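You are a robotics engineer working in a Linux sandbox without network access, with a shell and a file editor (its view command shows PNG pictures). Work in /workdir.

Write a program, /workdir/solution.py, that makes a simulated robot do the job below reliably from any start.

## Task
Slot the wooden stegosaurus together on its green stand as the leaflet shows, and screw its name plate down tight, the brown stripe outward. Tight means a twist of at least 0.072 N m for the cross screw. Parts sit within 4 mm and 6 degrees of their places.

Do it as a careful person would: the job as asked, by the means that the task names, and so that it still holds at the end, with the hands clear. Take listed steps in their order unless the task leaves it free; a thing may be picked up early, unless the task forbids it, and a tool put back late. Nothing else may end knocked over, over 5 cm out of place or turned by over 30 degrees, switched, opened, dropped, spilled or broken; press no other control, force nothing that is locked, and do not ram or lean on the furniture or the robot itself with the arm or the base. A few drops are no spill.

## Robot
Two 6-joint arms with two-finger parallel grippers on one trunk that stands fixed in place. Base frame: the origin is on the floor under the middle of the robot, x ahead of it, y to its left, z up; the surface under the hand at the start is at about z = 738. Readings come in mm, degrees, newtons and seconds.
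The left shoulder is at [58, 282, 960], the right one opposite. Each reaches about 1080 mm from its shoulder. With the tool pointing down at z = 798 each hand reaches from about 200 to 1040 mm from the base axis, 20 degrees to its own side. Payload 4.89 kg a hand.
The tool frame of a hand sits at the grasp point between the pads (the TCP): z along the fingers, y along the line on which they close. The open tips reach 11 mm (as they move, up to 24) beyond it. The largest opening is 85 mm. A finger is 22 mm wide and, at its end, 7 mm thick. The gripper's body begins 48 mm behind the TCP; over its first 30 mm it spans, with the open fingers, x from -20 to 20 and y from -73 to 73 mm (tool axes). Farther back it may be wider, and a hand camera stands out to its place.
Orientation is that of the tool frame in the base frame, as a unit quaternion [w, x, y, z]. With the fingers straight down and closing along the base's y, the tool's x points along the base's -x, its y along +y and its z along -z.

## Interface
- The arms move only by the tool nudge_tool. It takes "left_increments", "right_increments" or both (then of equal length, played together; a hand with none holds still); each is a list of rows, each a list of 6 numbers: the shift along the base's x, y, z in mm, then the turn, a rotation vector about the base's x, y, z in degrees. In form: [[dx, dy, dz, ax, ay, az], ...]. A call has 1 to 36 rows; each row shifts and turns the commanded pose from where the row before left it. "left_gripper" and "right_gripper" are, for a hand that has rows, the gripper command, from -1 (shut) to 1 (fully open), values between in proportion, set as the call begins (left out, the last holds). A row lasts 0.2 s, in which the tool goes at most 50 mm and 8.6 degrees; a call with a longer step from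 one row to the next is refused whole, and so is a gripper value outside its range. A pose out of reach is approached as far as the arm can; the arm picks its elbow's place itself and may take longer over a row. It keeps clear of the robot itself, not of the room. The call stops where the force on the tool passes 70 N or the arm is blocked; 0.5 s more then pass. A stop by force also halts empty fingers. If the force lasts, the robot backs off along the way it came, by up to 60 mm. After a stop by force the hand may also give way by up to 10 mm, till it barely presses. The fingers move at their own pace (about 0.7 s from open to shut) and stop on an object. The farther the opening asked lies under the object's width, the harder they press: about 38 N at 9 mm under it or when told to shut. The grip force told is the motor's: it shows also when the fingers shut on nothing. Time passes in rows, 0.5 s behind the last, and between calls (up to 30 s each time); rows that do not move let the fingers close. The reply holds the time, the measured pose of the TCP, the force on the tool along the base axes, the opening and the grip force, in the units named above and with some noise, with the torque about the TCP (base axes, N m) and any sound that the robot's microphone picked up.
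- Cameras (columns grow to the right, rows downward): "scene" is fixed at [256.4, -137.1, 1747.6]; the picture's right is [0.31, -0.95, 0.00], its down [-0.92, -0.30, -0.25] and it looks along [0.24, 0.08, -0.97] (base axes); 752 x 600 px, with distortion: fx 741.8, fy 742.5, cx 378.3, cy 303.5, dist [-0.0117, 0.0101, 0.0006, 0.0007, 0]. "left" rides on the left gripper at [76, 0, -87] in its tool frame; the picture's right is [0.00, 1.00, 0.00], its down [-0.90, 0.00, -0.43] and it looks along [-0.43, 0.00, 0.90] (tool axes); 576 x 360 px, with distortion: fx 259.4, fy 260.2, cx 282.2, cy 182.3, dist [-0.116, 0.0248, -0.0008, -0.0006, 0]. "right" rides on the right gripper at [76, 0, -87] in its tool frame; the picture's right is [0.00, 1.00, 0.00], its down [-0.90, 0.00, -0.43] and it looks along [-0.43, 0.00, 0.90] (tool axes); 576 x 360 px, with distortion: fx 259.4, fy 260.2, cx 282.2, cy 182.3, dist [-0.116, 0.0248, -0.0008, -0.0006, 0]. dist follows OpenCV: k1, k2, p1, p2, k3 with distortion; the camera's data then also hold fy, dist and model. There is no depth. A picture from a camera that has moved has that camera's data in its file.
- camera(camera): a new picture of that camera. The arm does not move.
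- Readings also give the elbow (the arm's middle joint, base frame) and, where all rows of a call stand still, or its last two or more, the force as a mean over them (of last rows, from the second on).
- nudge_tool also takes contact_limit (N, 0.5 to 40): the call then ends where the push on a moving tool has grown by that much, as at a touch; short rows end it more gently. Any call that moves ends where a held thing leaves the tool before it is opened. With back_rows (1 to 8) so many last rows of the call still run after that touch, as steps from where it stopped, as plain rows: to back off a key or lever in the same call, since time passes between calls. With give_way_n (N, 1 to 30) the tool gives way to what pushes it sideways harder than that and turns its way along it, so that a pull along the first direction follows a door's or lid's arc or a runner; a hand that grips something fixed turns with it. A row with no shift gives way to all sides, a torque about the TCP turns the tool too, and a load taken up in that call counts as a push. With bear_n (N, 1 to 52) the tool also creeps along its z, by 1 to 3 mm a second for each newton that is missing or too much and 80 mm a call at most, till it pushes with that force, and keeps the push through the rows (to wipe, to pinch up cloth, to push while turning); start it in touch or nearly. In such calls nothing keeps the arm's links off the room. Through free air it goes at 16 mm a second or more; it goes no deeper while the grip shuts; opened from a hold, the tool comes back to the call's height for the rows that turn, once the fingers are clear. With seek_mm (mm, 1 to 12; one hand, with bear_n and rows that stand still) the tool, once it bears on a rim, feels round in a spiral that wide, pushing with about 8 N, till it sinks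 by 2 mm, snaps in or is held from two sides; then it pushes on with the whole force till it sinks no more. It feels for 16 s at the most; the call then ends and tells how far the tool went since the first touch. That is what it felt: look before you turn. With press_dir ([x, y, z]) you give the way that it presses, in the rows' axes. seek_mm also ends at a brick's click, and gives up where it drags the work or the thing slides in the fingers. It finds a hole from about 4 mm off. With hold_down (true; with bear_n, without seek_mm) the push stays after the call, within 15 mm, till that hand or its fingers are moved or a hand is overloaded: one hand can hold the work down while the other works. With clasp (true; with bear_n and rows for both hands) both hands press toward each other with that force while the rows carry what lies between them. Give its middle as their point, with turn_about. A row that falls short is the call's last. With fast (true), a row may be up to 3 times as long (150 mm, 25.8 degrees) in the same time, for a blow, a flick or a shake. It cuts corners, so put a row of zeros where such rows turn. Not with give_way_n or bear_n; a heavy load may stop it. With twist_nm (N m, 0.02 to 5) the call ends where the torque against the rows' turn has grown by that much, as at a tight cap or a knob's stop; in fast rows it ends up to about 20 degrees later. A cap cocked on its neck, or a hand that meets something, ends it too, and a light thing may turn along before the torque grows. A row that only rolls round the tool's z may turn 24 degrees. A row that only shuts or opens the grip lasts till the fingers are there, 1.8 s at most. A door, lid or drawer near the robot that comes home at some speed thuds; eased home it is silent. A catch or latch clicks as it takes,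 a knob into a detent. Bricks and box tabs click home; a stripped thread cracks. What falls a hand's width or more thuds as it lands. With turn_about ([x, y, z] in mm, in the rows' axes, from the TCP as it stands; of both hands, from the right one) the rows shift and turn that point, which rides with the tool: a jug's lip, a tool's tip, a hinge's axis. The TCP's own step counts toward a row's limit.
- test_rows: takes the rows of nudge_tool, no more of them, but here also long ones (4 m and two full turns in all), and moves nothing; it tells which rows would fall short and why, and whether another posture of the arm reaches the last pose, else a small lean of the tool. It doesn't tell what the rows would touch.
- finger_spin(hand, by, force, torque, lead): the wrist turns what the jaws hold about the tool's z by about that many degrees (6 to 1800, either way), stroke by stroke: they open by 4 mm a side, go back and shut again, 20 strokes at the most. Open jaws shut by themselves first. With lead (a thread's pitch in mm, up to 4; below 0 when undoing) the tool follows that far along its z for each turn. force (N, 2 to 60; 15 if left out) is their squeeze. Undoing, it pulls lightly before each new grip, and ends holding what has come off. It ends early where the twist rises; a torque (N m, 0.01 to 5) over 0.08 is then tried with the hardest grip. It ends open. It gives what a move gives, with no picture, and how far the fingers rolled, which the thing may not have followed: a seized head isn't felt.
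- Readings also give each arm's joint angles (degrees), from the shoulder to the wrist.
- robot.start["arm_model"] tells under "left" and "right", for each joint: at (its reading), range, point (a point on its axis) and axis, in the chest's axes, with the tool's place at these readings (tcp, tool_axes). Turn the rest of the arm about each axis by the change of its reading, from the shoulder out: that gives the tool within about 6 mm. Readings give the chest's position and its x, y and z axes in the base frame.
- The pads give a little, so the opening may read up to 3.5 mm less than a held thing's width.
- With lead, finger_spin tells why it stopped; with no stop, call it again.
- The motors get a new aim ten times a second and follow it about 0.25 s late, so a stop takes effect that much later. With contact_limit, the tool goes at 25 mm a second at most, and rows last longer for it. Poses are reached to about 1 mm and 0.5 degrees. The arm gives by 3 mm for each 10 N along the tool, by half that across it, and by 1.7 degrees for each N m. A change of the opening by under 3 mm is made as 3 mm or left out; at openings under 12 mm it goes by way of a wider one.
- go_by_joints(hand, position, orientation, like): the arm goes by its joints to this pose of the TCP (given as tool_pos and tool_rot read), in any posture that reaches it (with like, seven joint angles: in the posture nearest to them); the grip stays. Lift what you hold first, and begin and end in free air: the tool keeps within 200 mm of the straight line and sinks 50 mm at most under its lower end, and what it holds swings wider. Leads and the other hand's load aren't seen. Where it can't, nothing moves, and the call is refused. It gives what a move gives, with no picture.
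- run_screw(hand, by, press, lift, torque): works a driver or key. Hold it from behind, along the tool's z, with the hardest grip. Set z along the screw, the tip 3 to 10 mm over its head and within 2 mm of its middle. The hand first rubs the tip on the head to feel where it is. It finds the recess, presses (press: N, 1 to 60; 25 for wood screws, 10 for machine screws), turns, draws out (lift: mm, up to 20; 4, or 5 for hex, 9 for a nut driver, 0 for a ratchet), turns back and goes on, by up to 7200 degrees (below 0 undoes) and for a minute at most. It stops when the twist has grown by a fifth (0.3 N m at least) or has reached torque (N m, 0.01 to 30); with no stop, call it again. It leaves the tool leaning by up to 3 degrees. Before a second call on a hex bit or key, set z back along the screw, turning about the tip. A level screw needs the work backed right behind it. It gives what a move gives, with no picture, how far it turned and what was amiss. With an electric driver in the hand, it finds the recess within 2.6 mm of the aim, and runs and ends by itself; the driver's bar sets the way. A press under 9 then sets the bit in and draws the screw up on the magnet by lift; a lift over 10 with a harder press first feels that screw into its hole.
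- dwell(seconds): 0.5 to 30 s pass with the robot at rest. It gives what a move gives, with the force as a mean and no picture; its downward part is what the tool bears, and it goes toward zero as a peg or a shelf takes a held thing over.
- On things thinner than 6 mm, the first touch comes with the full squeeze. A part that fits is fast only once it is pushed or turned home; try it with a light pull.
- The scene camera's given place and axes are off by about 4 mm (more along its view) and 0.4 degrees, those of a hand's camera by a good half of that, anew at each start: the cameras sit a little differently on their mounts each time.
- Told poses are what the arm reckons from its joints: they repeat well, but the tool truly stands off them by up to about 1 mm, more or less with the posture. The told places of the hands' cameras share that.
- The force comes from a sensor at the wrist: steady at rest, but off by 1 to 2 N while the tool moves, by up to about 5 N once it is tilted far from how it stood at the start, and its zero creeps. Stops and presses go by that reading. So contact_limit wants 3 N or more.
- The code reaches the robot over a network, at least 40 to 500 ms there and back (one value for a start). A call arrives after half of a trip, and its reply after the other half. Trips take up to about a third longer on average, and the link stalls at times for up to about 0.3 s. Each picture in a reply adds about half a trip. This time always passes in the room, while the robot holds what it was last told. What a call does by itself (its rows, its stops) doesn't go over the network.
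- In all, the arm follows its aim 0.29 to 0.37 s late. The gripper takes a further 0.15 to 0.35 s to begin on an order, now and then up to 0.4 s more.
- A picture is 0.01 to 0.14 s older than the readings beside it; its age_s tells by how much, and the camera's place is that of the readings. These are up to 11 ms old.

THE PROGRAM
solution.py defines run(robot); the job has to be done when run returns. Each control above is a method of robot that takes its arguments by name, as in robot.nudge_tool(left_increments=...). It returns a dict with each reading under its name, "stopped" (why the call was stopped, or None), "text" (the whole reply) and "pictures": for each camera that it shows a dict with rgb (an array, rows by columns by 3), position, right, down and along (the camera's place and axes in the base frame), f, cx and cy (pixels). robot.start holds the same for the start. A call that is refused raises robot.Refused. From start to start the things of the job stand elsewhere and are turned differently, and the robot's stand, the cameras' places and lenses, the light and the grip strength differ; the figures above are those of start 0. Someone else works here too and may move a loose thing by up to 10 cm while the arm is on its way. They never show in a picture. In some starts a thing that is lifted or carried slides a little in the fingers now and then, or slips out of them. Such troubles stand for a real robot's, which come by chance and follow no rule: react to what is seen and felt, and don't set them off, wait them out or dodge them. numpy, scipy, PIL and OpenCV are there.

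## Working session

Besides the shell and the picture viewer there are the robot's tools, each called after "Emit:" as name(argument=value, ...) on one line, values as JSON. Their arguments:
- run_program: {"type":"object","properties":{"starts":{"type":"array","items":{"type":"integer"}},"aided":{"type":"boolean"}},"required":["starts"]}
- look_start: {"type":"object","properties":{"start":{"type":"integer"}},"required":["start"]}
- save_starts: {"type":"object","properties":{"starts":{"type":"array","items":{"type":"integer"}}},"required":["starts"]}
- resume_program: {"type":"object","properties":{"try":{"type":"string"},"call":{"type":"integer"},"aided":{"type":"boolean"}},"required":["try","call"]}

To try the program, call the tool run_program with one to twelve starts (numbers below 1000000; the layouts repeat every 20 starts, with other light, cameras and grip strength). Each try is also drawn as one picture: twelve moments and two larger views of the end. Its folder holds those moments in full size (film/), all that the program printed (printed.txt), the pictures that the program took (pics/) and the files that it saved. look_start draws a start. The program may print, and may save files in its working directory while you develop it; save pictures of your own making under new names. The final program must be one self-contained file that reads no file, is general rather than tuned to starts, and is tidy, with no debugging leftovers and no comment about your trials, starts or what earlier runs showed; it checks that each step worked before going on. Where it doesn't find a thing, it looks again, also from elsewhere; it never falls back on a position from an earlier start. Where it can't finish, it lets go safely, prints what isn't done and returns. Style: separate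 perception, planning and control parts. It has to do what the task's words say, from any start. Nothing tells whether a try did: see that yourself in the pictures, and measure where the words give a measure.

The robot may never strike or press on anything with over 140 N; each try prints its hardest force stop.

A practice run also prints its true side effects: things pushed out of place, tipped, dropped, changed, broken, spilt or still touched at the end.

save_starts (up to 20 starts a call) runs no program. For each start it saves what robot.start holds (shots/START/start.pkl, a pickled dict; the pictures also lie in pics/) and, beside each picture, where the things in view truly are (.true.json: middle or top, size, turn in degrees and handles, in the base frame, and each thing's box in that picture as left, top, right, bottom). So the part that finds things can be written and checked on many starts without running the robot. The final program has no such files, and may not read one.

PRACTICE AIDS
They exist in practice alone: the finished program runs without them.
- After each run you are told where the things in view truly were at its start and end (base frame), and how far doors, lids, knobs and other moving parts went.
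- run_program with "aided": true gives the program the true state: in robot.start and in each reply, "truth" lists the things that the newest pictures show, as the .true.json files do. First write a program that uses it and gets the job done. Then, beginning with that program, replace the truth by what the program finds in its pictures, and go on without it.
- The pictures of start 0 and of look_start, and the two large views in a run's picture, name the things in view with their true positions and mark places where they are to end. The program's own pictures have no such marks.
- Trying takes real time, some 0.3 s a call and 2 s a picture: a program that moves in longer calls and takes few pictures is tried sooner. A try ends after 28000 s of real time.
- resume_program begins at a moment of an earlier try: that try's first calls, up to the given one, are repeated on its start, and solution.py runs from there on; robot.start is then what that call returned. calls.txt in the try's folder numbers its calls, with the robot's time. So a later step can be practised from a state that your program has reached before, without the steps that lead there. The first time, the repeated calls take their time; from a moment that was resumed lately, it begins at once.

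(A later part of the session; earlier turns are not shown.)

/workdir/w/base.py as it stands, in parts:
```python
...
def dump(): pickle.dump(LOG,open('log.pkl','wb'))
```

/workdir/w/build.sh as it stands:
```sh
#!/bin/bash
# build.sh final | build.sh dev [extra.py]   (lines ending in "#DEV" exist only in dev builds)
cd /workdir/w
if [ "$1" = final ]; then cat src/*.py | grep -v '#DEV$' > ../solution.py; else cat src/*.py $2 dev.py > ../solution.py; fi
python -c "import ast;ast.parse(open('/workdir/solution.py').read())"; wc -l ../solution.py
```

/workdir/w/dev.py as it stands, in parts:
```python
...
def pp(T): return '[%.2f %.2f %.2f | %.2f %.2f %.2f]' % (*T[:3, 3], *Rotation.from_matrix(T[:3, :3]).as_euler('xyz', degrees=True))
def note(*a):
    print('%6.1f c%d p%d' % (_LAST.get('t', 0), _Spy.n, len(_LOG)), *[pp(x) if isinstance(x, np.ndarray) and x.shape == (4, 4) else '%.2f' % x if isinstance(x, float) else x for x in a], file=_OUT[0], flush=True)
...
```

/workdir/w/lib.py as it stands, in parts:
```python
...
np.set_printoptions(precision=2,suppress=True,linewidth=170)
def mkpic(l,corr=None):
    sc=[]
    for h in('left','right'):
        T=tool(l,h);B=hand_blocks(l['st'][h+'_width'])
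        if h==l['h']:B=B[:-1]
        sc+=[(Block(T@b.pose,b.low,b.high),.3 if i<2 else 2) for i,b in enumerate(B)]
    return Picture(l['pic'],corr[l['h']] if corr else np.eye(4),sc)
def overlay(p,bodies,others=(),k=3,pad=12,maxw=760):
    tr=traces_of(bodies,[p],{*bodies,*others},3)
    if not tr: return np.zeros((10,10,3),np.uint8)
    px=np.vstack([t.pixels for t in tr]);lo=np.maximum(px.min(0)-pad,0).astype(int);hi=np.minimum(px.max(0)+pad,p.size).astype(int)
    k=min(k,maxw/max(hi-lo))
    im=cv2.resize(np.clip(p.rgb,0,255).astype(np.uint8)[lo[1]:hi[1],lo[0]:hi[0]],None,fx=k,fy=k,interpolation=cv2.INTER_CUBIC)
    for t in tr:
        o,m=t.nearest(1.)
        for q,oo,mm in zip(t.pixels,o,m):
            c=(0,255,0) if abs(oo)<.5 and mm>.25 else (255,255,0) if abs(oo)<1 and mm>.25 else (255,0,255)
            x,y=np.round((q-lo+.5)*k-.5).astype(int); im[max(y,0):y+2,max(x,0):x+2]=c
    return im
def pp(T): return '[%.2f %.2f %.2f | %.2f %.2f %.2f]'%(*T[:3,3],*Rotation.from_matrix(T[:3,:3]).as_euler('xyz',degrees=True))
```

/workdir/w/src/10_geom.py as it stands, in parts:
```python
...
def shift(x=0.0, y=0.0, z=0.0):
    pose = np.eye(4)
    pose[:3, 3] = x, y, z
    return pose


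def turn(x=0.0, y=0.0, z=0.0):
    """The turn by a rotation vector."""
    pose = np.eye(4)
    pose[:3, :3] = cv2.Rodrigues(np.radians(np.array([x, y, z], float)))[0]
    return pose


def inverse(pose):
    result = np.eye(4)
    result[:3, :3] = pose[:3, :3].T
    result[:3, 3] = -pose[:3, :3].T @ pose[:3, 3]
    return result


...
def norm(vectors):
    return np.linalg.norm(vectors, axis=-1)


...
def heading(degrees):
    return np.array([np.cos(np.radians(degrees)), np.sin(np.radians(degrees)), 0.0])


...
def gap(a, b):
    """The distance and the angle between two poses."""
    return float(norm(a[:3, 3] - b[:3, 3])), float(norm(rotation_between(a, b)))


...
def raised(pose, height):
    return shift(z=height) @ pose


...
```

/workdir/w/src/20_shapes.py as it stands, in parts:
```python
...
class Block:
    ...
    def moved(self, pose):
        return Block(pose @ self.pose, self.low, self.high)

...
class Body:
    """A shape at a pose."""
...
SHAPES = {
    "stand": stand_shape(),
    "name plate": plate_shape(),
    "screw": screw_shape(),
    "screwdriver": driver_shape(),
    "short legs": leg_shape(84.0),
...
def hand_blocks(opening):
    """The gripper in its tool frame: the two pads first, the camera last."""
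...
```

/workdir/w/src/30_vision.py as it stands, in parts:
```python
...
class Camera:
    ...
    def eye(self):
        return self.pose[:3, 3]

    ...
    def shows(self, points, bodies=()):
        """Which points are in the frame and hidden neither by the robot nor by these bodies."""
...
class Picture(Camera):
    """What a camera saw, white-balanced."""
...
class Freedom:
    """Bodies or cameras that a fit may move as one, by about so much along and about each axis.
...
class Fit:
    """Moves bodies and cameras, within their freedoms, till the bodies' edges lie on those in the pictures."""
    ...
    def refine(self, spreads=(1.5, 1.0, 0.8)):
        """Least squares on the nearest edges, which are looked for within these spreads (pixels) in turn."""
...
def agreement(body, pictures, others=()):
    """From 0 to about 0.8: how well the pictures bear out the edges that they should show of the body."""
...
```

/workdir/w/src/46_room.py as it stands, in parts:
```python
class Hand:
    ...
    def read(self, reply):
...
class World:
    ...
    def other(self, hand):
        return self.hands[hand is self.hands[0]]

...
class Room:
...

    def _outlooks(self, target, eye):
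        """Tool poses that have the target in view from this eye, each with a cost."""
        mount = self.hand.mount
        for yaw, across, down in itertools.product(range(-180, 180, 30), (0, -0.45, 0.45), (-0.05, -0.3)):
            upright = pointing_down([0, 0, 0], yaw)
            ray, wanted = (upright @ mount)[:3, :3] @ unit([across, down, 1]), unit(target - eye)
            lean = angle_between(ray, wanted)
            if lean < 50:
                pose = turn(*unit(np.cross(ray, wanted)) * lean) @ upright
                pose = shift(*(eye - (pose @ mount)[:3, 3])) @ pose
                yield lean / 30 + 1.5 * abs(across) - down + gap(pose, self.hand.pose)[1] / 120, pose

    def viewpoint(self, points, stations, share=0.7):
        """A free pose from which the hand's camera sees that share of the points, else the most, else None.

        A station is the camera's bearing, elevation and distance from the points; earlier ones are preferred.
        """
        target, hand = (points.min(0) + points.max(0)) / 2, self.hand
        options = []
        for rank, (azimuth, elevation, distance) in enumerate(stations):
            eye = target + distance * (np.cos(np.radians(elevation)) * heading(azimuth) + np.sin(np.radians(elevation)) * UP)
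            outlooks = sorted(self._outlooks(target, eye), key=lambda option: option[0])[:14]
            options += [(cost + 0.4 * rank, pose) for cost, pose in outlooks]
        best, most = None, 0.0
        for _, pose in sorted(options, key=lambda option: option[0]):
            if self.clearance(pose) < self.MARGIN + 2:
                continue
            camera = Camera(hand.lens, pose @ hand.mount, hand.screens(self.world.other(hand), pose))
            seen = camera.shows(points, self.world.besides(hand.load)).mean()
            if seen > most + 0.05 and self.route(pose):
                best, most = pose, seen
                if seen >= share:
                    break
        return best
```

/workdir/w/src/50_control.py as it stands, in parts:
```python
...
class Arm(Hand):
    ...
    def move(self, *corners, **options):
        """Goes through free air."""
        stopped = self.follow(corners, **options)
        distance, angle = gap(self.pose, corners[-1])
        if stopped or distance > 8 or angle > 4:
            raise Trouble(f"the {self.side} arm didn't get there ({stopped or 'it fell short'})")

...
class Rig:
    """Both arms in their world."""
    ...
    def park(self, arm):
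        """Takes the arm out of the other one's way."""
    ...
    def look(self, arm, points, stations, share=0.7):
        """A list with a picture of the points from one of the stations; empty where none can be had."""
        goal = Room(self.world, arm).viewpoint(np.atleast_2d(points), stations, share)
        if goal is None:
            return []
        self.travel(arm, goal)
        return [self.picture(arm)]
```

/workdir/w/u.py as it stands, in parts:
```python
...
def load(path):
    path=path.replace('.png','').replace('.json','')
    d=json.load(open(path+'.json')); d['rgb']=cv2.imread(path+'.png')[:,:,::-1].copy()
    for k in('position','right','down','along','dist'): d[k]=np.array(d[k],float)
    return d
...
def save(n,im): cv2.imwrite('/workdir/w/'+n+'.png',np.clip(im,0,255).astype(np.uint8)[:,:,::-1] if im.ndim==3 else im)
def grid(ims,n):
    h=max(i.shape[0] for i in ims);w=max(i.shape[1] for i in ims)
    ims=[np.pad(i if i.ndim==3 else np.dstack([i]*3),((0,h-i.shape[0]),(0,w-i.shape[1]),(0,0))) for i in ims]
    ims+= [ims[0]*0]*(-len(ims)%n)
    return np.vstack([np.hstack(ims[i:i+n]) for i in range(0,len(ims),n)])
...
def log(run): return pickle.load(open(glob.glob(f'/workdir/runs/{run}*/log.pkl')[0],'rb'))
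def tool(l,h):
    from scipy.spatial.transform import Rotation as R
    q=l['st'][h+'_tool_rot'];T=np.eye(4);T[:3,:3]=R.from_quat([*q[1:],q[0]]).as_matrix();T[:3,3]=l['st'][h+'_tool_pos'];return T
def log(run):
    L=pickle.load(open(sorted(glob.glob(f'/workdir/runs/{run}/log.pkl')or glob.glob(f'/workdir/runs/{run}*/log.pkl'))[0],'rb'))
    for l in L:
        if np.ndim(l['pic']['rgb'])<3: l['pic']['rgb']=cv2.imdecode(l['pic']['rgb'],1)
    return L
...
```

View /workdir/w/a.png

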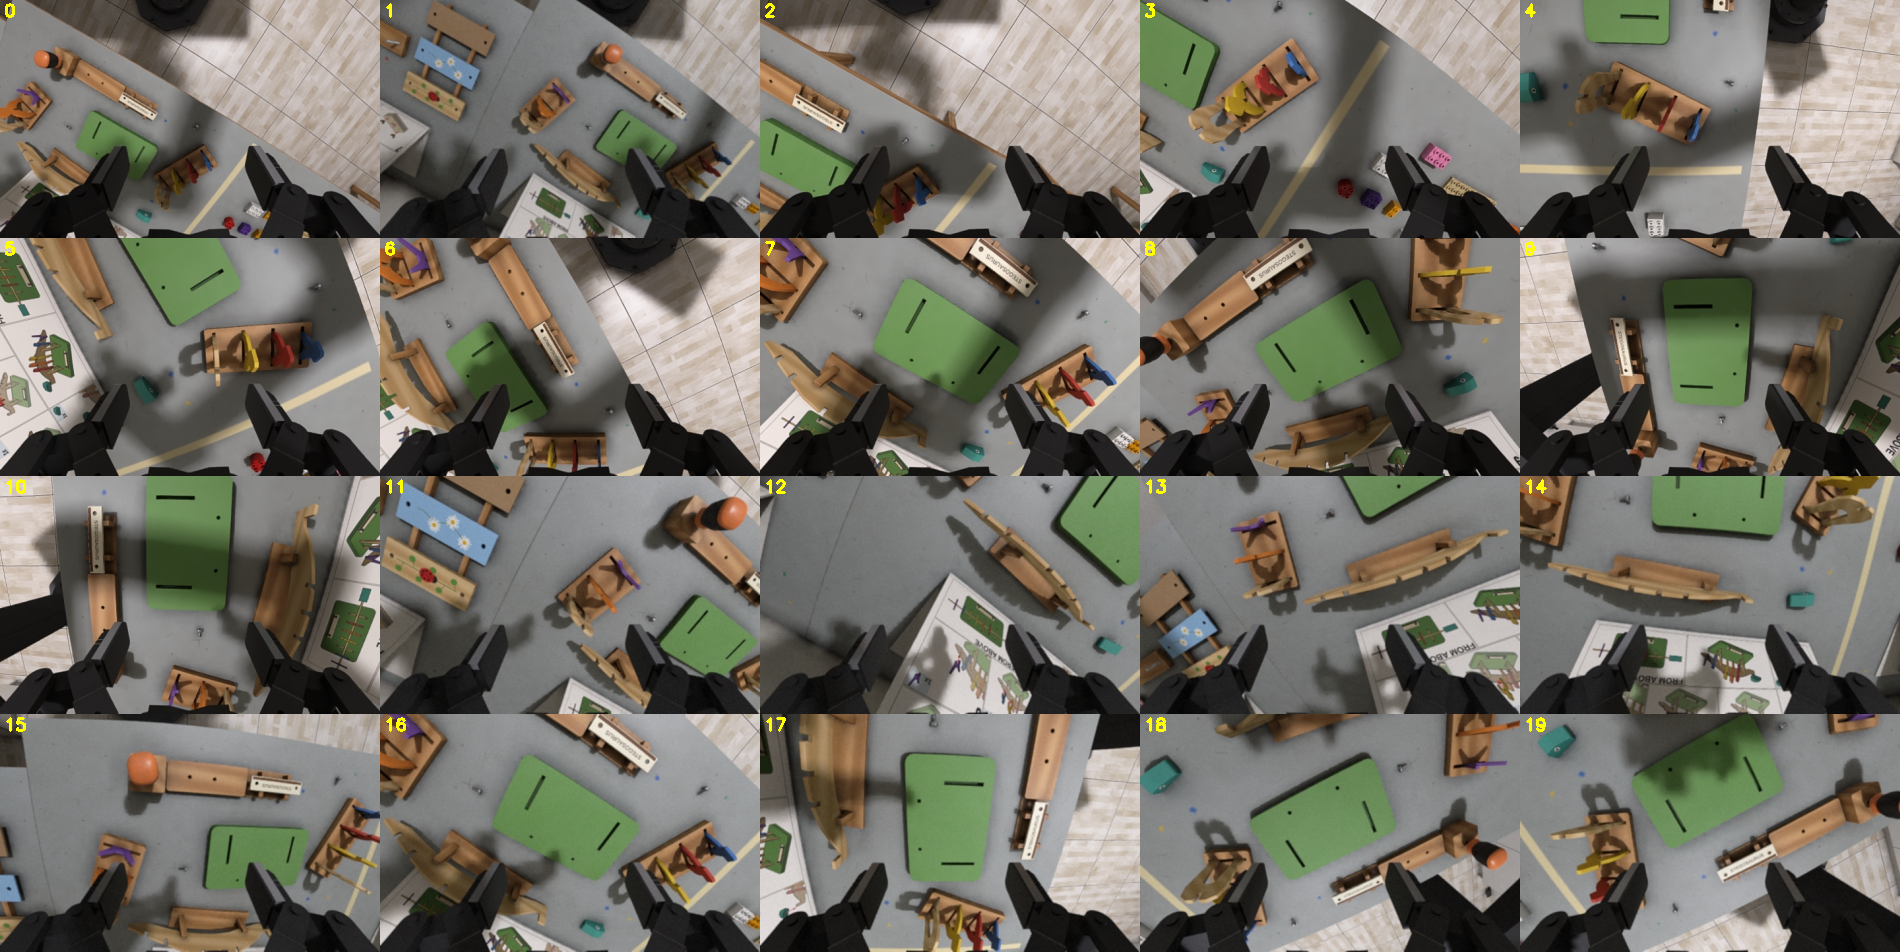

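```bash
cd /workdir/w; python - <<'E'
s=open('src/46_room.py').read()
s=s.replace('def _outlooks(self, target, eye):','def _outlooks(self, target, eye, yaws):').replace('itertools.product(range(-180, 180, 30), (0,','itertools.product(yaws, (0,')
s=s.replace('def viewpoint(self, points, stations, share=0.7):','def viewpoint(self, points, stations, share=0.7, yaws=range(-180, 180, 30)):').replace('self._outlooks(target, eye),','self._outlooks(target, eye, yaws),')
s=s.replace('(-0.05, -0.3))','(-0.15, -0.38))')
open('src/46_room.py','w').write(s)
s=open('src/50_control.py').read()
s=s.replace('stations, share=0.7):','stations, **options):').replace('stations, share)','stations, **options)')
open('src/50_control.py','w').write(s)
E
cat > x_survey.py <<'E'


def run(robot):
    rig = Rig(robot); w = rig.world
    t = [t for t in robot.start['truth'] if t['name'] == 'dinosaur stand'][0]
    c = np.array([*t['centre'][:2], w.table]); ahead = t['yaw'] % 180 - 90
    for arm in rig.arms:
        arm.move(raised(arm.pose, max(0, w.table + 340 - arm.pose[2, 3])))
    for arm in rig.arms:
        rig.park(w.other(arm)); o = arm.outward
        _TAG[0] = 'over'
        rig.look(arm, c + [0, 0, 16], [(180, 80, 440), (180, 70, 450)])
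        _TAG[0] = 'cal'
        for yaw, el in ((-160, 88), (-90, 65), (90, 65), (45, 88), (0, 65)):
            p = rig.look(arm, c + [0, 0, 16], [(o * yaw + 180, el, 250), (180, 80, 250), (180, 65, 250)], yaws=[o * yaw]); note(arm.side, yaw, len(p), arm.pose)
        _TAG[0] = 'survey'
        for v, u, el in ((-100, 90, 80), (-70, 290, 70), (110, 290, 65), (140, 90, 65)):
            p = rig.look(arm, c + v * heading(ahead) + o * u * heading(ahead + 90), [(ahead + 180, el, 300), (ahead + 180, 88, 300), (180, 60, 330)], yaws=[ahead, ahead + 30, ahead - 30]); note(arm.side, u, v, len(p), arm.pose)
E
./build.sh dev x_survey.py
```

```text
1086 ../solution.py
```

Emit:
run_program(starts=[21,23,24,28,29,31,33,35,37,38], aided=true)

```text
start 21: the program ran to its end; ended at 69 s after 44 calls; force stops 0; side effects: none; picture: runs/014_start21/film.png
truly, at the start (base frame, mm): dinosaur stand middle [545.0, 64.0, 742.0], turned -83.0 degrees; short leg frame middle [631.0, -146.0, 780.0], turned 14.0 degrees; tall leg frame middle [599.0, 320.0, 789.0], turned 4.0 degrees; red rib middle [507.0, 313.0, 777.0], turned 4.0 degrees; orange rib middle [586.0, -157.0, 787.0], turned 14.0 degrees; yellow rib middle [553.0, 316.0, 783.0], turned 4.0 degrees; blue rib middle [461.0, 309.0, 770.0], turned 4.0 degrees; tail spike piece middle [541.0, -168.0, 762.0], turned 14.0 degrees; dinosaur backbone middle [680.0, 134.0, 786.0], turned -84.0 degrees; dinosaur head middle [489.0, 221.0, 746.0], turned -4.0 degrees; name plate middle [406.0, 87.0, 756.0], turned -75.0 degrees; cross screw middle [631.0, 89.0, 738.0], turned 32.0 degrees; cross screw middle [750.0, 36.0, 738.0], turned 136.0 degrees; stubby screwdriver middle [459.0, -110.0,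 786.0], turned 101.0 degrees; red round brick middle [540.0, 527.0, 746.0], turned 98.0 degrees; slotted stand middle [530.0, 314.0, 741.0], turned -86.0 degrees
truly, at the end (base frame, mm): dinosaur stand middle [545.0, 64.0, 742.0], turned -83.0 degrees; short leg frame middle [631.0, -146.0, 780.0], turned 14.0 degrees; tall leg frame middle [599.0, 320.0, 789.0], turned 4.0 degrees; red rib middle [507.0, 313.0, 777.0], turned 4.0 degrees; orange rib middle [586.0, -157.0, 787.0], turned 14.0 degrees; yellow rib middle [553.0, 316.0, 783.0], turned 4.0 degrees; blue rib middle [461.0, 309.0, 770.0], turned 4.0 degrees; tail spike piece middle [541.0, -168.0, 762.0], turned 14.0 degrees; dinosaur backbone middle [680.0, 134.0, 786.0], turned -84.0 degrees; dinosaur head middle [489.0, 221.0, 746.0], turned -4.0 degrees; name plate middle [406.0, 87.0, 756.0], turned -75.0 degrees; cross screw middle [631.0, 89.0, 738.0], turned 32.0 degrees; cross screw middle [750.0, 36.0, 738.0], turned 136.0 degrees; backbone rest middle [679.0, 148.0, 765.0], turned -84.0 degrees; slotted stand middle [586.0, -157.0, 741.0], turned -76.0 degrees; stubby screwdriver middle [459.0, -110.0, 786.0], turned 101.0 degrees

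start 23: the program ran to its end; ended at 69 s after 44 calls; force stops 0; side effects: none; picture: runs/014_start23/film.png
truly, at the start (base frame, mm): dinosaur stand middle [773.0, -34.0, 754.0], turned -80.0 degrees; short leg frame middle [730.0, -266.0, 792.0], turned 39.0 degrees; tall leg frame middle [819.0, 213.0, 801.0], turned -20.0 degrees; red rib middle [732.0, 244.0, 789.0], turned -20.0 degrees; orange rib middle [694.0, -295.0, 799.0], turned 39.0 degrees; yellow rib middle [775.0, 229.0, 795.0], turned -20.0 degrees; blue rib middle [689.0, 260.0, 782.0], turned -20.0 degrees; tail spike piece middle [658.0, -324.0, 774.0], turned 39.0 degrees; dinosaur backbone middle [916.0, 21.0, 798.0], turned -81.0 degrees; dinosaur head middle [766.0, 126.0, 758.0], turned -170.0 degrees; name plate middle [622.0, 58.0, 768.0], turned -88.0 degrees; cross screw middle [681.0, -113.0, 750.0], turned 151.0 degrees; cross screw middle [849.0, -272.0, 750.0], turned 171.0 degrees; stubby screwdriver middle [630.0, -146.0, 798.0], turned 88.0 degrees; slotted stand middle [694.0, -295.0, 753.0], turned -51.0 degrees; fittings stand middle [626.0, -38.0, 764.0], turned -88.0 degrees
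truly, at the end (base frame, mm): dinosaur stand middle [773.0, -34.0, 754.0], turned -80.0 degrees; tall leg frame middle [819.0, 213.0, 801.0], turned -20.0 degrees; red rib middle [732.0, 244.0, 789.0], turned -20.0 degrees; yellow rib middle [775.0, 229.0, 795.0], turned -20.0 degrees; blue rib middle [689.0, 260.0, 782.0], turned -20.0 degrees; dinosaur backbone middle [916.0, 21.0, 798.0], turned -81.0 degrees; dinosaur head middle [766.0, 126.0, 758.0], turned -170.0 degrees; name plate middle [622.0, 58.0, 768.0], turned -88.0 degrees; cross screw middle [681.0, -113.0, 750.0], turned 151.0 degrees; cross screw middle [849.0, -272.0, 750.0], turned 171.0 degrees; stegosaurus leaflet middle [1086.0, -155.0, 879.0], turned -89.0 degrees; backbone rest middle [914.0, 34.0, 777.0], turned -81.0 degrees; stubby screwdriver middle [630.0, -146.0, 798.0], turned 88.0 degrees; fittings stand middle [626.0, -38.0, 764.0], turned -88.0 degrees; pink two-by-three brick middle [662.0, 514.0, 758.0], turned -87.0 degrees; slotted stand middle [754.0, 237.0, 753.0], turned -110.0 degrees

start 24: the program ran to its end; ended at 69 s after 44 calls; force stops 0; side effects: none; picture: runs/014_start24/film.png
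truly, at the start (base frame, mm): dinosaur stand middle [611.0, -16.0, 741.0], turned -103.0 degrees; short leg frame middle [506.0, -257.0, 779.0], turned -13.0 degrees; tall leg frame middle [607.0, 153.0, 787.0], turned -25.0 degrees; red rib middle [523.0, 192.0, 776.0], turned -25.0 degrees; orange rib middle [462.0, -246.0, 786.0], turned -13.0 degrees; yellow rib middle [565.0, 172.0, 781.0], turned -25.0 degrees; blue rib middle [482.0, 211.0, 769.0], turned -25.0 degrees; tail spike piece middle [417.0, -236.0, 761.0], turned -13.0 degrees; dinosaur backbone middle [738.0, -56.0, 785.0], turned -101.0 degrees; dinosaur head middle [570.0, 299.0, 744.0], turned 131.0 degrees; name plate middle [492.0, 60.0, 755.0], turned -109.0 degrees; cross screw middle [617.0, 304.0, 736.0], turned -177.0 degrees; cross screw middle [687.0, -309.0, 736.0], turned 76.0 degrees; white two-by-three brick middle [669.0, 481.0, 744.0], turned -101.0 degrees; stubby screwdriver middle [424.0, -132.0, 785.0], turned 67.0 degrees; red round brick middle [743.0, 429.0, 744.0], turned 79.0 degrees
truly, at the end (base frame, mm): dinosaur stand middle [611.0, -16.0, 741.0], turned -103.0 degrees; short leg frame middle [506.0, -257.0, 779.0], turned -13.0 degrees; tall leg frame middle [607.0, 153.0, 787.0], turned -25.0 degrees; red rib middle [523.0, 192.0, 776.0], turned -25.0 degrees; orange rib middle [462.0, -246.0, 786.0], turned -13.0 degrees; yellow rib middle [565.0, 172.0, 781.0], turned -25.0 degrees; blue rib middle [482.0, 211.0, 769.0], turned -25.0 degrees; tail spike piece middle [417.0, -236.0, 761.0], turned -13.0 degrees; dinosaur backbone middle [738.0, -56.0, 785.0], turned -101.0 degrees; dinosaur head middle [570.0, 299.0, 744.0], turned 131.0 degrees; name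 plate middle [492.0, 60.0, 755.0], turned -109.0 degrees; cross screw middle [617.0, 304.0, 736.0], turned -177.0 degrees; cross screw middle [687.0, -309.0, 736.0], turned 76.0 degrees; backbone rest middle [740.0, -42.0, 763.0], turned -101.0 degrees; stegosaurus leaflet middle [941.0, -25.0, 865.0], turned -105.0 degrees; stubby screwdriver middle [424.0, -132.0, 785.0], turned 67.0 degrees

start 28: the program ran to its end; ended at 82 s after 44 calls; force stops 0; side effects: none; picture: runs/014_start28/film.png
truly, at the start (base frame, mm): dinosaur stand middle [693.0, -99.0, 749.0], turned 59.0 degrees; short leg frame middle [611.0, -370.0, 787.0], turned -48.0 degrees; tall leg frame middle [799.0, 31.0, 795.0], turned -56.0 degrees; red rib middle [748.0, 107.0, 784.0], turned -56.0 degrees; orange rib middle [580.0, -335.0, 794.0], turned -48.0 degrees; yellow rib middle [774.0, 69.0, 789.0], turned -56.0 degrees; blue rib middle [723.0, 146.0, 777.0], turned -56.0 degrees; tail spike piece middle [550.0, -301.0, 769.0], turned -48.0 degrees; dinosaur backbone middle [766.0, -251.0, 793.0], turned -130.0 degrees; dinosaur head middle [926.0, -43.0, 752.0], turned 67.0 degrees; name plate middle [579.0, -26.0, 763.0], turned -122.0 degrees; cross screw middle [639.0, -233.0, 744.0], turned -167.0 degrees; cross screw middle [637.0, 115.0, 744.0], turned -98.0 degrees; stubby screwdriver middle [471.0, -198.0, 793.0], turned 54.0 degrees; slotted stand middle [580.0, -335.0, 748.0], turned -138.0 degrees; fittings stand middle [528.0, -107.0, 759.0], turned -122.0 degrees
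truly, at the end (base frame, mm): dinosaur stand middle [693.0, -99.0, 749.0], turned 59.0 degrees; short leg frame middle [611.0, -370.0, 787.0], turned -48.0 degrees; tall leg frame middle [799.0, 31.0, 795.0], turned -56.0 degrees; red rib middle [748.0, 107.0, 784.0], turned -56.0 degrees; orange rib middle [580.0, -335.0, 794.0], turned -48.0 degrees; yellow rib middle [774.0, 69.0, 789.0], turned -56.0 degrees; blue rib middle [723.0, 146.0, 777.0], turned -56.0 degrees; tail spike piece middle [550.0, -301.0, 769.0], turned -48.0 degrees; dinosaur backbone middle [766.0, -251.0, 793.0], turned -130.0 degrees; dinosaur head middle [926.0, -43.0, 752.0], turned 67.0 degrees; name plate middle [579.0, -26.0, 763.0], turned -122.0 degrees; cross screw middle [639.0, -233.0, 744.0], turned -167.0 degrees; cross screw middle [637.0, 115.0, 744.0], turned -98.0 degrees; backbone rest middle [775.0, -241.0, 771.0], turned -130.0 degrees; slotted stand middle [580.0, -335.0, 748.0], turned -138.0 degrees; stegosaurus leaflet middle [980.0, -277.0, 874.0], turned -128.0 degrees

start 29: the program ran to its end; ended at 77 s after 42 calls; force stops 0; side effects: none; picture: runs/014_start29/film.png
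truly, at the start (base frame, mm): dinosaur stand middle [879.0, -117.0, 755.0], turned -97.0 degrees; short leg frame middle [912.0, -369.0, 793.0], turned -23.0 degrees; tall leg frame middle [931.0, 127.0, 801.0], turned 0.0 degrees; red rib middle [839.0, 126.0, 790.0], turned 0.0 degrees; orange rib middle [870.0, -351.0, 800.0], turned -23.0 degrees; yellow rib middle [885.0, 126.0, 795.0], turned 0.0 degrees; blue rib middle [793.0, 126.0, 783.0], turned 0.0 degrees; tail spike piece middle [828.0, -333.0, 775.0], turned -23.0 degrees; dinosaur backbone middle [1012.0, -105.0, 799.0], turned -91.0 degrees; dinosaur head middle [721.0, 4.0, 758.0], turned -158.0 degrees; name plate middle [773.0, -132.0, 769.0], turned -96.0 degrees; cross screw middle [681.0, -318.0, 750.0], turned 107.0 degrees; cross screw middle [884.0, 17.0, 750.0], turned 11.0 degrees; stubby screwdriver middle [750.0, -335.0, 799.0], turned 80.0 degrees; fittings stand middle [762.0, -228.0, 765.0], turned -96.0 degrees; slotted stand middle [862.0, 126.0, 754.0], turned -90.0 degrees
truly, at the end (base frame, mm): dinosaur stand middle [879.0, -117.0, 755.0], turned -97.0 degrees; short leg frame middle [912.0, -369.0, 793.0], turned -23.0 degrees; tall leg frame middle [931.0, 127.0, 801.0], turned 0.0 degrees; red rib middle [839.0, 126.0, 790.0], turned 0.0 degrees; orange rib middle [870.0, -351.0, 800.0], turned -23.0 degrees; yellow rib middle [885.0, 126.0, 795.0], turned 0.0 degrees; blue rib middle [793.0, 126.0, 783.0], turned 0.0 degrees; tail spike piece middle [828.0, -333.0, 775.0], turned -23.0 degrees; dinosaur backbone middle [1012.0, -105.0, 799.0], turned -91.0 degrees; dinosaur head middle [721.0, 4.0, 758.0], turned -158.0 degrees; name plate middle [773.0, -132.0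, 769.0], turned -96.0 degrees; cross screw middle [681.0, -318.0, 750.0], turned 107.0 degrees; cross screw middle [884.0, 17.0, 750.0], turned 11.0 degrees; backbone rest middle [1012.0, -91.0, 777.0], turned -91.0 degrees; slotted stand middle [870.0, -351.0, 754.0], turned -113.0 degrees; stegosaurus leaflet middle [1228.0, -192.0, 880.0], turned -92.0 degrees

start 31: the program ran to its end; ended at 78 s after 44 calls; force stops 0; side effects: none; picture: runs/014_start31/film.png
truly, at the start (base frame, mm): dinosaur stand middle [545.0, 57.0, 754.0], turned -92.0 degrees; short leg frame middle [631.0, -206.0, 792.0], turned -13.0 degrees; tall leg frame middle [625.0, 280.0, 800.0], turned 14.0 degrees; red rib middle [536.0, 258.0, 789.0], turned 14.0 degrees; orange rib middle [586.0, -195.0, 799.0], turned -13.0 degrees; yellow rib middle [581.0, 269.0, 794.0], turned 14.0 degrees; blue rib middle [491.0, 247.0, 782.0], turned 14.0 degrees; tail spike piece middle [541.0, -185.0, 774.0], turned -13.0 degrees; dinosaur backbone middle [681.0, -52.0, 798.0], turned -85.0 degrees; dinosaur head middle [427.0, 202.0, 757.0], turned 106.0 degrees; name plate middle [418.0, -53.0, 768.0], turned -83.0 degrees; cross screw middle [693.0, 152.0, 749.0], turned 131.0 degrees; cross screw middle [356.0, 1.0, 749.0], turned -169.0 degrees; backbone rest middle [680.0, -39.0, 776.0], turned -85.0 degrees; slotted stand middle [586.0, -195.0, 753.0], turned -103.0 degrees; red round brick middle [586.0, 449.0, 758.0], turned 90.0 degrees
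truly, at the end (base frame, mm): dinosaur stand middle [545.0, 57.0, 754.0], turned -92.0 degrees; short leg frame middle [631.0, -206.0, 792.0], turned -13.0 degrees; tall leg frame middle [625.0, 280.0, 800.0], turned 14.0 degrees; red rib middle [536.0, 258.0, 789.0], turned 14.0 degrees; orange rib middle [586.0, -195.0, 799.0], turned -13.0 degrees; yellow rib middle [581.0, 269.0, 794.0], turned 14.0 degrees; blue rib middle [491.0, 247.0, 782.0], turned 14.0 degrees; tail spike piece middle [541.0, -185.0, 774.0], turned -13.0 degrees; dinosaur backbone middle [681.0, -52.0, 798.0], turned -85.0 degrees; dinosaur head middle [427.0, 202.0, 757.0], turned 106.0 degrees; name plate middle [418.0, -53.0, 768.0], turned -83.0 degrees; cross screw middle [693.0, 152.0, 749.0], turned 131.0 degrees; cross screw middle [356.0, 1.0, 749.0], turned -169.0 degrees; backbone rest middle [680.0, -39.0, 776.0], turned -85.0 degrees; slotted stand middle [586.0, -195.0, 753.0], turned -103.0 degrees; stegosaurus leaflet middle [883.0, 29.0, 879.0], turned -82.0 degrees

start 33: the program ran to its end; ended at 85 s after 44 calls; force stops 0; side effects: none; picture: runs/014_start33/film.png
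truly, at the start (base frame, mm): dinosaur stand middle [490.0, -222.0, 747.0], turned -109.0 degrees; short leg frame middle [505.0, -477.0, 785.0], turned -45.0 degrees; tall leg frame middle [576.0, -30.0, 793.0], turned -22.0 degrees; red rib middle [490.0, 4.0, 782.0], turned -22.0 degrees; orange rib middle [472.0, -445.0, 792.0], turned -45.0 degrees; yellow rib middle [533.0, -13.0, 787.0], turned -22.0 degrees; blue rib middle [447.0, 21.0, 775.0], turned -22.0 degrees; tail spike piece middle [440.0, -413.0, 767.0], turned -45.0 degrees; dinosaur backbone middle [612.0, -256.0, 791.0], turned -101.0 degrees; dinosaur head middle [575.0, 129.0, 750.0], turned 24.0 degrees; name plate middle [362.0, -40.0, 761.0], turned -104.0 degrees; cross screw middle [499.0, 81.0, 742.0], turned -1.0 degrees; cross screw middle [698.0, -269.0, 742.0], turned -118.0 degrees; red round brick middle [619.0, 210.0, 750.0], turned 79.0 degrees; purple two-by-two brick middle [627.0, 272.0, 750.0], turned -98.0 degrees; slotted stand middle [472.0, -445.0, 746.0], turned -135.0 degrees
truly, at the end (base frame, mm): dinosaur stand middle [490.0, -222.0, 747.0], turned -109.0 degrees; short leg frame middle [505.0, -477.0, 785.0], turned -45.0 degrees; tall leg frame middle [576.0, -30.0, 793.0], turned -22.0 degrees; red rib middle [490.0, 4.0, 782.0], turned -22.0 degrees; orange rib middle [472.0, -445.0, 792.0], turned -45.0 degrees; yellow rib middle [533.0, -13.0, 787.0], turned -22.0 degrees; blue rib middle [447.0, 21.0, 775.0], turned -22.0 degrees; tail spike piece middle [440.0, -413.0, 767.0], turned -45.0 degrees; dinosaur backbone middle [612.0, -256.0, 791.0], turned -101.0 degrees; dinosaur head middle [575.0, 129.0, 750.0], turned 24.0 degrees; name plate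 middle [362.0, -40.0, 761.0], turned -104.0 degrees; cross screw middle [499.0, 81.0, 742.0], turned -1.0 degrees; cross screw middle [698.0, -269.0, 742.0], turned -118.0 degrees; backbone rest middle [615.0, -243.0, 769.0], turned -101.0 degrees; slotted stand middle [472.0, -445.0, 746.0], turned -135.0 degrees; stubby screwdriver middle [312.0, -238.0, 791.0], turned 72.0 degrees

start 35: the program ran to its end; ended at 69 s after 44 calls; force stops 0; side effects: none; picture: runs/014_start35/film.png
truly, at the start (base frame, mm): dinosaur stand middle [738.0, -29.0, 740.0], turned -74.0 degrees; short leg frame middle [957.0, -284.0, 778.0], turned -11.0 degrees; tall leg frame middle [736.0, 256.0, 787.0], turned 34.0 degrees; red rib middle [660.0, 205.0, 775.0], turned 34.0 degrees; orange rib middle [912.0, -275.0, 785.0], turned -11.0 degrees; yellow rib middle [698.0, 230.0, 781.0], turned 34.0 degrees; blue rib middle [622.0, 179.0, 768.0], turned 34.0 degrees; tail spike piece middle [867.0, -266.0, 760.0], turned -11.0 degrees; dinosaur backbone middle [896.0, -21.0, 784.0], turned -84.0 degrees; dinosaur head middle [819.0, 280.0, 744.0], turned 168.0 degrees; name plate middle [576.0, 35.0, 754.0], turned -70.0 degrees; cross screw middle [743.0, -260.0, 736.0], turned 7.0 degrees; cross screw middle [646.0, -297.0, 736.0], turned -33.0 degrees; white two-by-three brick middle [625.0, 417.0, 744.0], turned -79.0 degrees; red round brick middle [713.0, 397.0, 744.0], turned 101.0 degrees; purple two-by-two brick middle [697.0, 457.0, 744.0], turned -75.0 degrees
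truly, at the end (base frame, mm): dinosaur stand middle [738.0, -29.0, 740.0], turned -74.0 degrees; short leg frame middle [957.0, -284.0, 778.0], turned -11.0 degrees; tall leg frame middle [736.0, 256.0, 787.0], turned 34.0 degrees; red rib middle [660.0, 205.0, 775.0], turned 34.0 degrees; orange rib middle [912.0, -275.0, 785.0], turned -11.0 degrees; yellow rib middle [698.0, 230.0, 781.0], turned 34.0 degrees; blue rib middle [622.0, 179.0, 768.0], turned 34.0 degrees; tail spike piece middle [867.0, -266.0, 760.0], turned -11.0 degrees; dinosaur backbone middle [896.0, -21.0, 784.0], turned -84.0 degrees; dinosaur head middle [819.0, 280.0, 744.0], turned 168.0 degrees; name plate middle [576.0, 35.0, 754.0], turned -70.0 degrees; cross screw middle [743.0, -260.0, 736.0], turned 7.0 degrees; cross screw middle [646.0, -297.0, 736.0], turned -33.0 degrees; backbone rest middle [894.0, -7.0, 763.0], turned -84.0 degrees; stegosaurus leaflet middle [1061.0, 18.0, 865.0], turned -76.0 degrees; stubby screwdriver middle [645.0, -156.0, 784.0], turned 106.0 degrees

start 37: the program ran to its end; ended at 78 s after 44 calls; force stops 0; side effects: none; picture: runs/014_start37/film.png
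truly, at the start (base frame, mm): dinosaur stand middle [495.0, -214.0, 743.0], turned -96.0 degrees; short leg frame middle [528.0, -425.0, 781.0], turned -17.0 degrees; tall leg frame middle [690.0, 32.0, 790.0], turned -13.0 degrees; red rib middle [600.0, 52.0, 778.0], turned -13.0 degrees; orange rib middle [484.0, -411.0, 788.0], turned -17.0 degrees; yellow rib middle [645.0, 42.0, 784.0], turned -13.0 degrees; blue rib middle [555.0, 62.0, 771.0], turned -13.0 degrees; tail spike piece middle [440.0, -398.0, 763.0], turned -17.0 degrees; dinosaur backbone middle [656.0, -234.0, 787.0], turned -87.0 degrees; dinosaur head middle [556.0, 182.0, 747.0], turned 89.0 degrees; name plate middle [387.0, -38.0, 757.0], turned -92.0 degrees; cross screw middle [471.0, -503.0, 739.0], turned -136.0 degrees; cross screw middle [656.0, -441.0, 739.0], turned -36.0 degrees; stubby screwdriver middle [378.0, -241.0, 788.0], turned 84.0 degrees; slotted stand middle [484.0, -411.0, 742.0], turned -107.0 degrees; backbone rest middle [655.0, -221.0, 766.0], turned -87.0 degrees
truly, at the end (base frame, mm): dinosaur stand middle [495.0, -214.0, 743.0], turned -96.0 degrees; short leg frame middle [528.0, -425.0, 781.0], turned -17.0 degrees; tall leg frame middle [690.0, 32.0, 790.0], turned -13.0 degrees; red rib middle [600.0, 52.0, 778.0], turned -13.0 degrees; orange rib middle [484.0, -411.0, 788.0], turned -17.0 degrees; yellow rib middle [645.0, 42.0, 784.0], turned -13.0 degrees; blue rib middle [555.0, 62.0, 771.0], turned -13.0 degrees; tail spike piece middle [440.0, -398.0, 763.0], turned -17.0 degrees; dinosaur backbone middle [656.0, -234.0, 787.0], turned -87.0 degrees; dinosaur head middle [556.0, 182.0, 747.0], turned 89.0 degrees; name plate middle [387.0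, -38.0, 757.0], turned -92.0 degrees; cross screw middle [471.0, -503.0, 739.0], turned -136.0 degrees; cross screw middle [656.0, -441.0, 739.0], turned -36.0 degrees; backbone rest middle [655.0, -221.0, 766.0], turned -87.0 degrees; slotted stand middle [484.0, -411.0, 742.0], turned -107.0 degrees; stubby screwdriver middle [378.0, -241.0, 788.0], turned 84.0 degrees

start 38: the program ran to its end; ended at 76 s after 44 calls; force stops 0; side effects: none; picture: runs/014_start38/film.png
truly, at the start (base frame, mm): dinosaur stand middle [442.0, -148.0, 739.0], turned -90.0 degrees; short leg frame middle [527.0, -443.0, 777.0], turned -32.0 degrees; tall leg frame middle [463.0, 70.0, 786.0], turned 0.0 degrees; red rib middle [371.0, 70.0, 774.0], turned 0.0 degrees; orange rib middle [488.0, -419.0, 784.0], turned -32.0 degrees; yellow rib middle [417.0, 70.0, 780.0], turned 0.0 degrees; blue rib middle [325.0, 70.0, 767.0], turned 0.0 degrees; tail spike piece middle [448.0, -395.0, 759.0], turned -32.0 degrees; dinosaur backbone middle [581.0, -86.0, 783.0], turned -91.0 degrees; dinosaur head middle [252.0, -47.0, 743.0], turned -14.0 degrees; name plate middle [271.0, -147.0, 753.0], turned -79.0 degrees; cross screw middle [318.0, -57.0, 735.0], turned 99.0 degrees; cross screw middle [364.0, -463.0, 735.0], turned -57.0 degrees; stegosaurus leaflet middle [760.0, -43.0, 864.0], turned -81.0 degrees; backbone rest middle [581.0, -73.0, 762.0], turned -91.0 degrees; slotted stand middle [394.0, 70.0, 738.0], turned -90.0 degrees
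truly, at the end (base frame, mm): dinosaur stand middle [442.0, -148.0, 739.0], turned -90.0 degrees; short leg frame middle [527.0, -443.0, 777.0], turned -32.0 degrees; tall leg frame middle [463.0, 70.0, 786.0], turned 0.0 degrees; red rib middle [371.0, 70.0, 774.0], turned 0.0 degrees; orange rib middle [488.0, -419.0, 784.0], turned -32.0 degrees; yellow rib middle [417.0, 70.0, 780.0], turned 0.0 degrees; blue rib middle [325.0, 70.0, 767.0], turned 0.0 degrees; tail spike piece middle [448.0, -395.0, 759.0], turned -32.0 degrees; dinosaur backbone middle [581.0, -86.0, 783.0], turned -91.0 degrees; dinosaur head middle [252.0, -47.0, 743.0], turned -14.0 degrees; name plate middle [271.0, -147.0, 753.0], turned -79.0 degrees; cross screw middle [318.0, -57.0, 735.0], turned 99.0 degrees; backbone rest middle [581.0, -73.0, 762.0], turned -91.0 degrees; slotted stand middle [488.0, -419.0, 738.0], turned -122.0 degrees; stubby screwdriver middle [309.0, -347.0, 783.0], turned 97.0 degrees; stegosaurus leaflet middle [760.0, -43.0, 864.0], turned -81.0 degrees
```

```bash
cd /workdir/runs; for d in 014*; do echo $d $(tail -1 $d/out.txt) $(grep -c '>' $d/out.txt); done; ls 014_start21; du -sh 014_start21; df -h . | tail -1
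```

```text
014_start21 68.9 c44 p20 cpu 1.62 0
014_start23 69.2 c44 p20 cpu 1.62 0
014_start24 68.4 c44 p20 cpu 1.63 0
014_start28 81.1 c44 p20 cpu 1.68 0
014_start29 77.0 c42 p19 cpu 2.29 0
014_start31 77.8 c44 p20 cpu 1.58 0
014_start33 84.7 c44 p20 cpu 1.56 0
014_start35 68.4 c44 p20 cpu 1.66 0
014_start37 77.1 c44 p20 cpu 1.56 0
014_start38 75.4 c44 p20 cpu 1.56 0
calls.txt
film
film.png
log.pkl
out.txt
pics
printed.txt
solution.py
18M	014_start21
/dev/vda        252G  1.9G   80G   3% /
```

```bash
cd /workdir/w
python - <<'E'
s=open('lib.py').read()
a=s.index('def mkpic');b=s.index('def overlay')
s=s[:a]+'''def mkpic(l,corr=None):
    sc=[];corr=corr or l.get('corr')
    for h in('left','right'):
        T=tool(l,h);B=hand_blocks(float(np.clip(round(l['st'][h+'_width']),0,85)))
        if h==l['h']:B=B[:-3]
        sc+=[(b.moved(T),(.4 if i<2 else 2) if h==l['h'] else (.8 if i<2 else 2.5)) for i,b in enumerate(B)]
    p=Picture(l['pic'],corr[l['h']] if corr else np.eye(4),sc);p.h=l['h'];return p
NAMES={'dinosaur stand':'stand','short leg frame':'short legs','tall leg frame':'tall legs','tail spike piece':'tail spikes','dinosaur backbone':'backbone','dinosaur head':'head','stubby screwdriver':'screwdriver','stegosaurus leaflet':'leaflet','cross screw':'screw'}
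def true_bodies(L):
    B={}
    for l in L:
        for t in l['truth'] or []:
            n=NAMES.get(t['name'],t['name']);y=t['yaw']
            if n=='slotted stand': n='long rack' if t['size'][1]>150 else 'short rack';y+=90
            if n not in SHAPES: continue
            s=SHAPES[n];T=shift(*t['centre'])@turn(z=y)@shift(*-s.middle)
            if n=='screwdriver': T=shift(*-4*heading(y))@T
            if n=='screw':
                T=shift(*t['centre'])@turn(z=y);n='screw 1' if 'screw 1' not in B or gap(B['screw 1'].pose,T)[0]<5 else 'screw 2'
            B[n]=Body(n,s,T)
    return B
def note(*a): pass
S14=['014_start%d'%s for s in(21,23,24,28,29,31,33,35,37,38)]
'''+s[b:]
open('lib.py','w').write(s)
E
cat > t3.py <<'E'
from lib import *
import time
R={}
for r in S14:
    L=log(r);B=true_bodies(L);P=[mkpic(l) for l in L];b=B['stand'];t=time.time();C={};o=''
    for h in('left','right'):
        Q=[p for p,l in zip(P,L) if l['h']==h and l['tag'] in('cal','over')];c=Body('s',b.shape,b.pose.copy())
        Fit([c],Q,[Freedom([c],[3,3,3,0,0,2]),Freedom(Q,[2,2,2,.3,.3,.3],separately=True)]).refine((4,3,2,1.5,1,1,.8))
        C[h]=inverse(Q[0].told)@Q[0].pose; o+=' '+pp(C[h])+' %.2f'%agreement(c,Q)
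        if h=='left':c0=c
    print(r[-2:],o,pp(inverse(c0.pose)@c.pose),'%.1f'%(time.time()-t))
    R[r]=C
pickle.dump(R,open('c14.pkl','wb'))
E
python t3.py
```

```text
21  [-2.60 -2.40 -4.76 | -0.23 0.13 0.03] 0.64 [2.41 0.21 -0.35 | -0.12 0.19 0.06] 0.64 [-0.21 0.03 0.87 | 0.00 0.00 0.17] 0.4
23  [-3.41 0.63 -1.60 | 0.05 0.18 0.10] 0.70 [-0.69 -1.47 -0.89 | 0.17 0.34 -0.18] 0.65 [0.09 0.10 1.63 | 0.00 0.00 0.11] 0.4
24  [0.00 -0.35 -2.79 | -0.34 -0.01 -0.23] 0.62 [1.15 2.35 2.18 | -0.05 0.09 0.08] 0.74 [-0.18 -0.72 -0.17 | 0.00 0.00 -0.14] 0.4
28  [-1.01 0.40 0.73 | -0.23 0.04 -0.26] 0.76 [-2.10 -0.88 0.92 | -0.14 0.18 -0.08] 0.60 [0.28 -0.24 -1.04 | 0.00 0.00 -0.09] 0.4
29  [1.86 -1.08 0.76 | -0.02 0.12 0.04] 0.62 [-1.10 0.87 -2.79 | -0.16 0.15 -0.09] 0.61 [-0.23 0.05 -0.60 | 0.00 0.00 0.04] 0.4
31  [-0.38 -0.03 0.58 | -0.26 0.13 0.20] 0.61 [-0.54 0.89 -0.72 | -0.11 0.15 -0.13] 0.67 [0.02 -0.97 0.90 | 0.00 0.00 0.32] 0.4
33  [-0.66 -1.39 -5.55 | 0.18 -0.18 -0.14] 0.74 [-0.14 -1.22 2.78 | -0.23 0.05 -0.18] 0.58 [-0.47 1.00 0.48 | 0.00 0.00 -0.12] 0.4
35  [-0.86 -0.76 -0.12 | 0.03 0.01 0.14] 0.67 [0.65 -0.44 -5.32 | -0.11 0.13 -0.07] 0.68 [-0.29 0.39 0.35 | 0.00 0.00 -0.23] 0.3
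37  [-2.27 -2.13 -0.82 | -0.13 0.05 -0.17] 0.70 [-2.38 -2.31 -2.24 | 0.03 -0.05 -0.34] 0.68 [-0.45 -0.27 0.31 | 0.00 0.00 0.45] 0.4
38  [-1.14 -0.29 -2.87 | -0.34 0.06 0.07] 0.64 [-0.63 -0.12 -1.34 | -0.29 0.15 0.04] 0.72 [0.26 -0.87 -1.28 | 0.00 0.00 0.06] 0.4
```

```bash
cd /workdir/w; cat > t4.py <<'E'
from lib import *
import sys
C=pickle.load(open('c14.pkl','rb'));ims=[]
r='014_start'+sys.argv[1];L=log(r);B=true_bodies(L);P=[mkpic(l,C[r]) for l in L]
for n in sys.argv[2].split(','):
    b=B[n];oth=[x for x in B.values() if 'screw ' not in x.name]
    Q=sorted(P,key=lambda p:-p.shows(b.cloud).mean()/norm(p.eye-b.middle))[:6];T=b.pose.copy()
    Fit([b],Q,[Freedom([b],[2,2,1,0,0,2])],oth).refine((2,1.5,1,.8));print(n,pp(inverse(T)@b.pose),'%.2f'%agreement(b,Q,oth))
    ims+=[overlay(p,[b],oth,k=5,maxw=620) for p in (Q[0],Q[2],Q[4])]
save('a',grid(ims,3))
E
python t4.py 28 "fittings stand,backbone rest,long rack,leaflet"
```

```text
fittings stand [-0.05 0.69 -0.01 | 0.00 0.00 0.49] 0.32
backbone rest [-0.57 0.19 0.88 | 0.00 0.00 0.46] 0.48
long rack [-0.79 0.38 -0.20 | 0.00 0.00 -0.20] 0.56
leaflet [0.87 -1.00 -0.25 | 0.00 0.00 -0.11] 0.53
```

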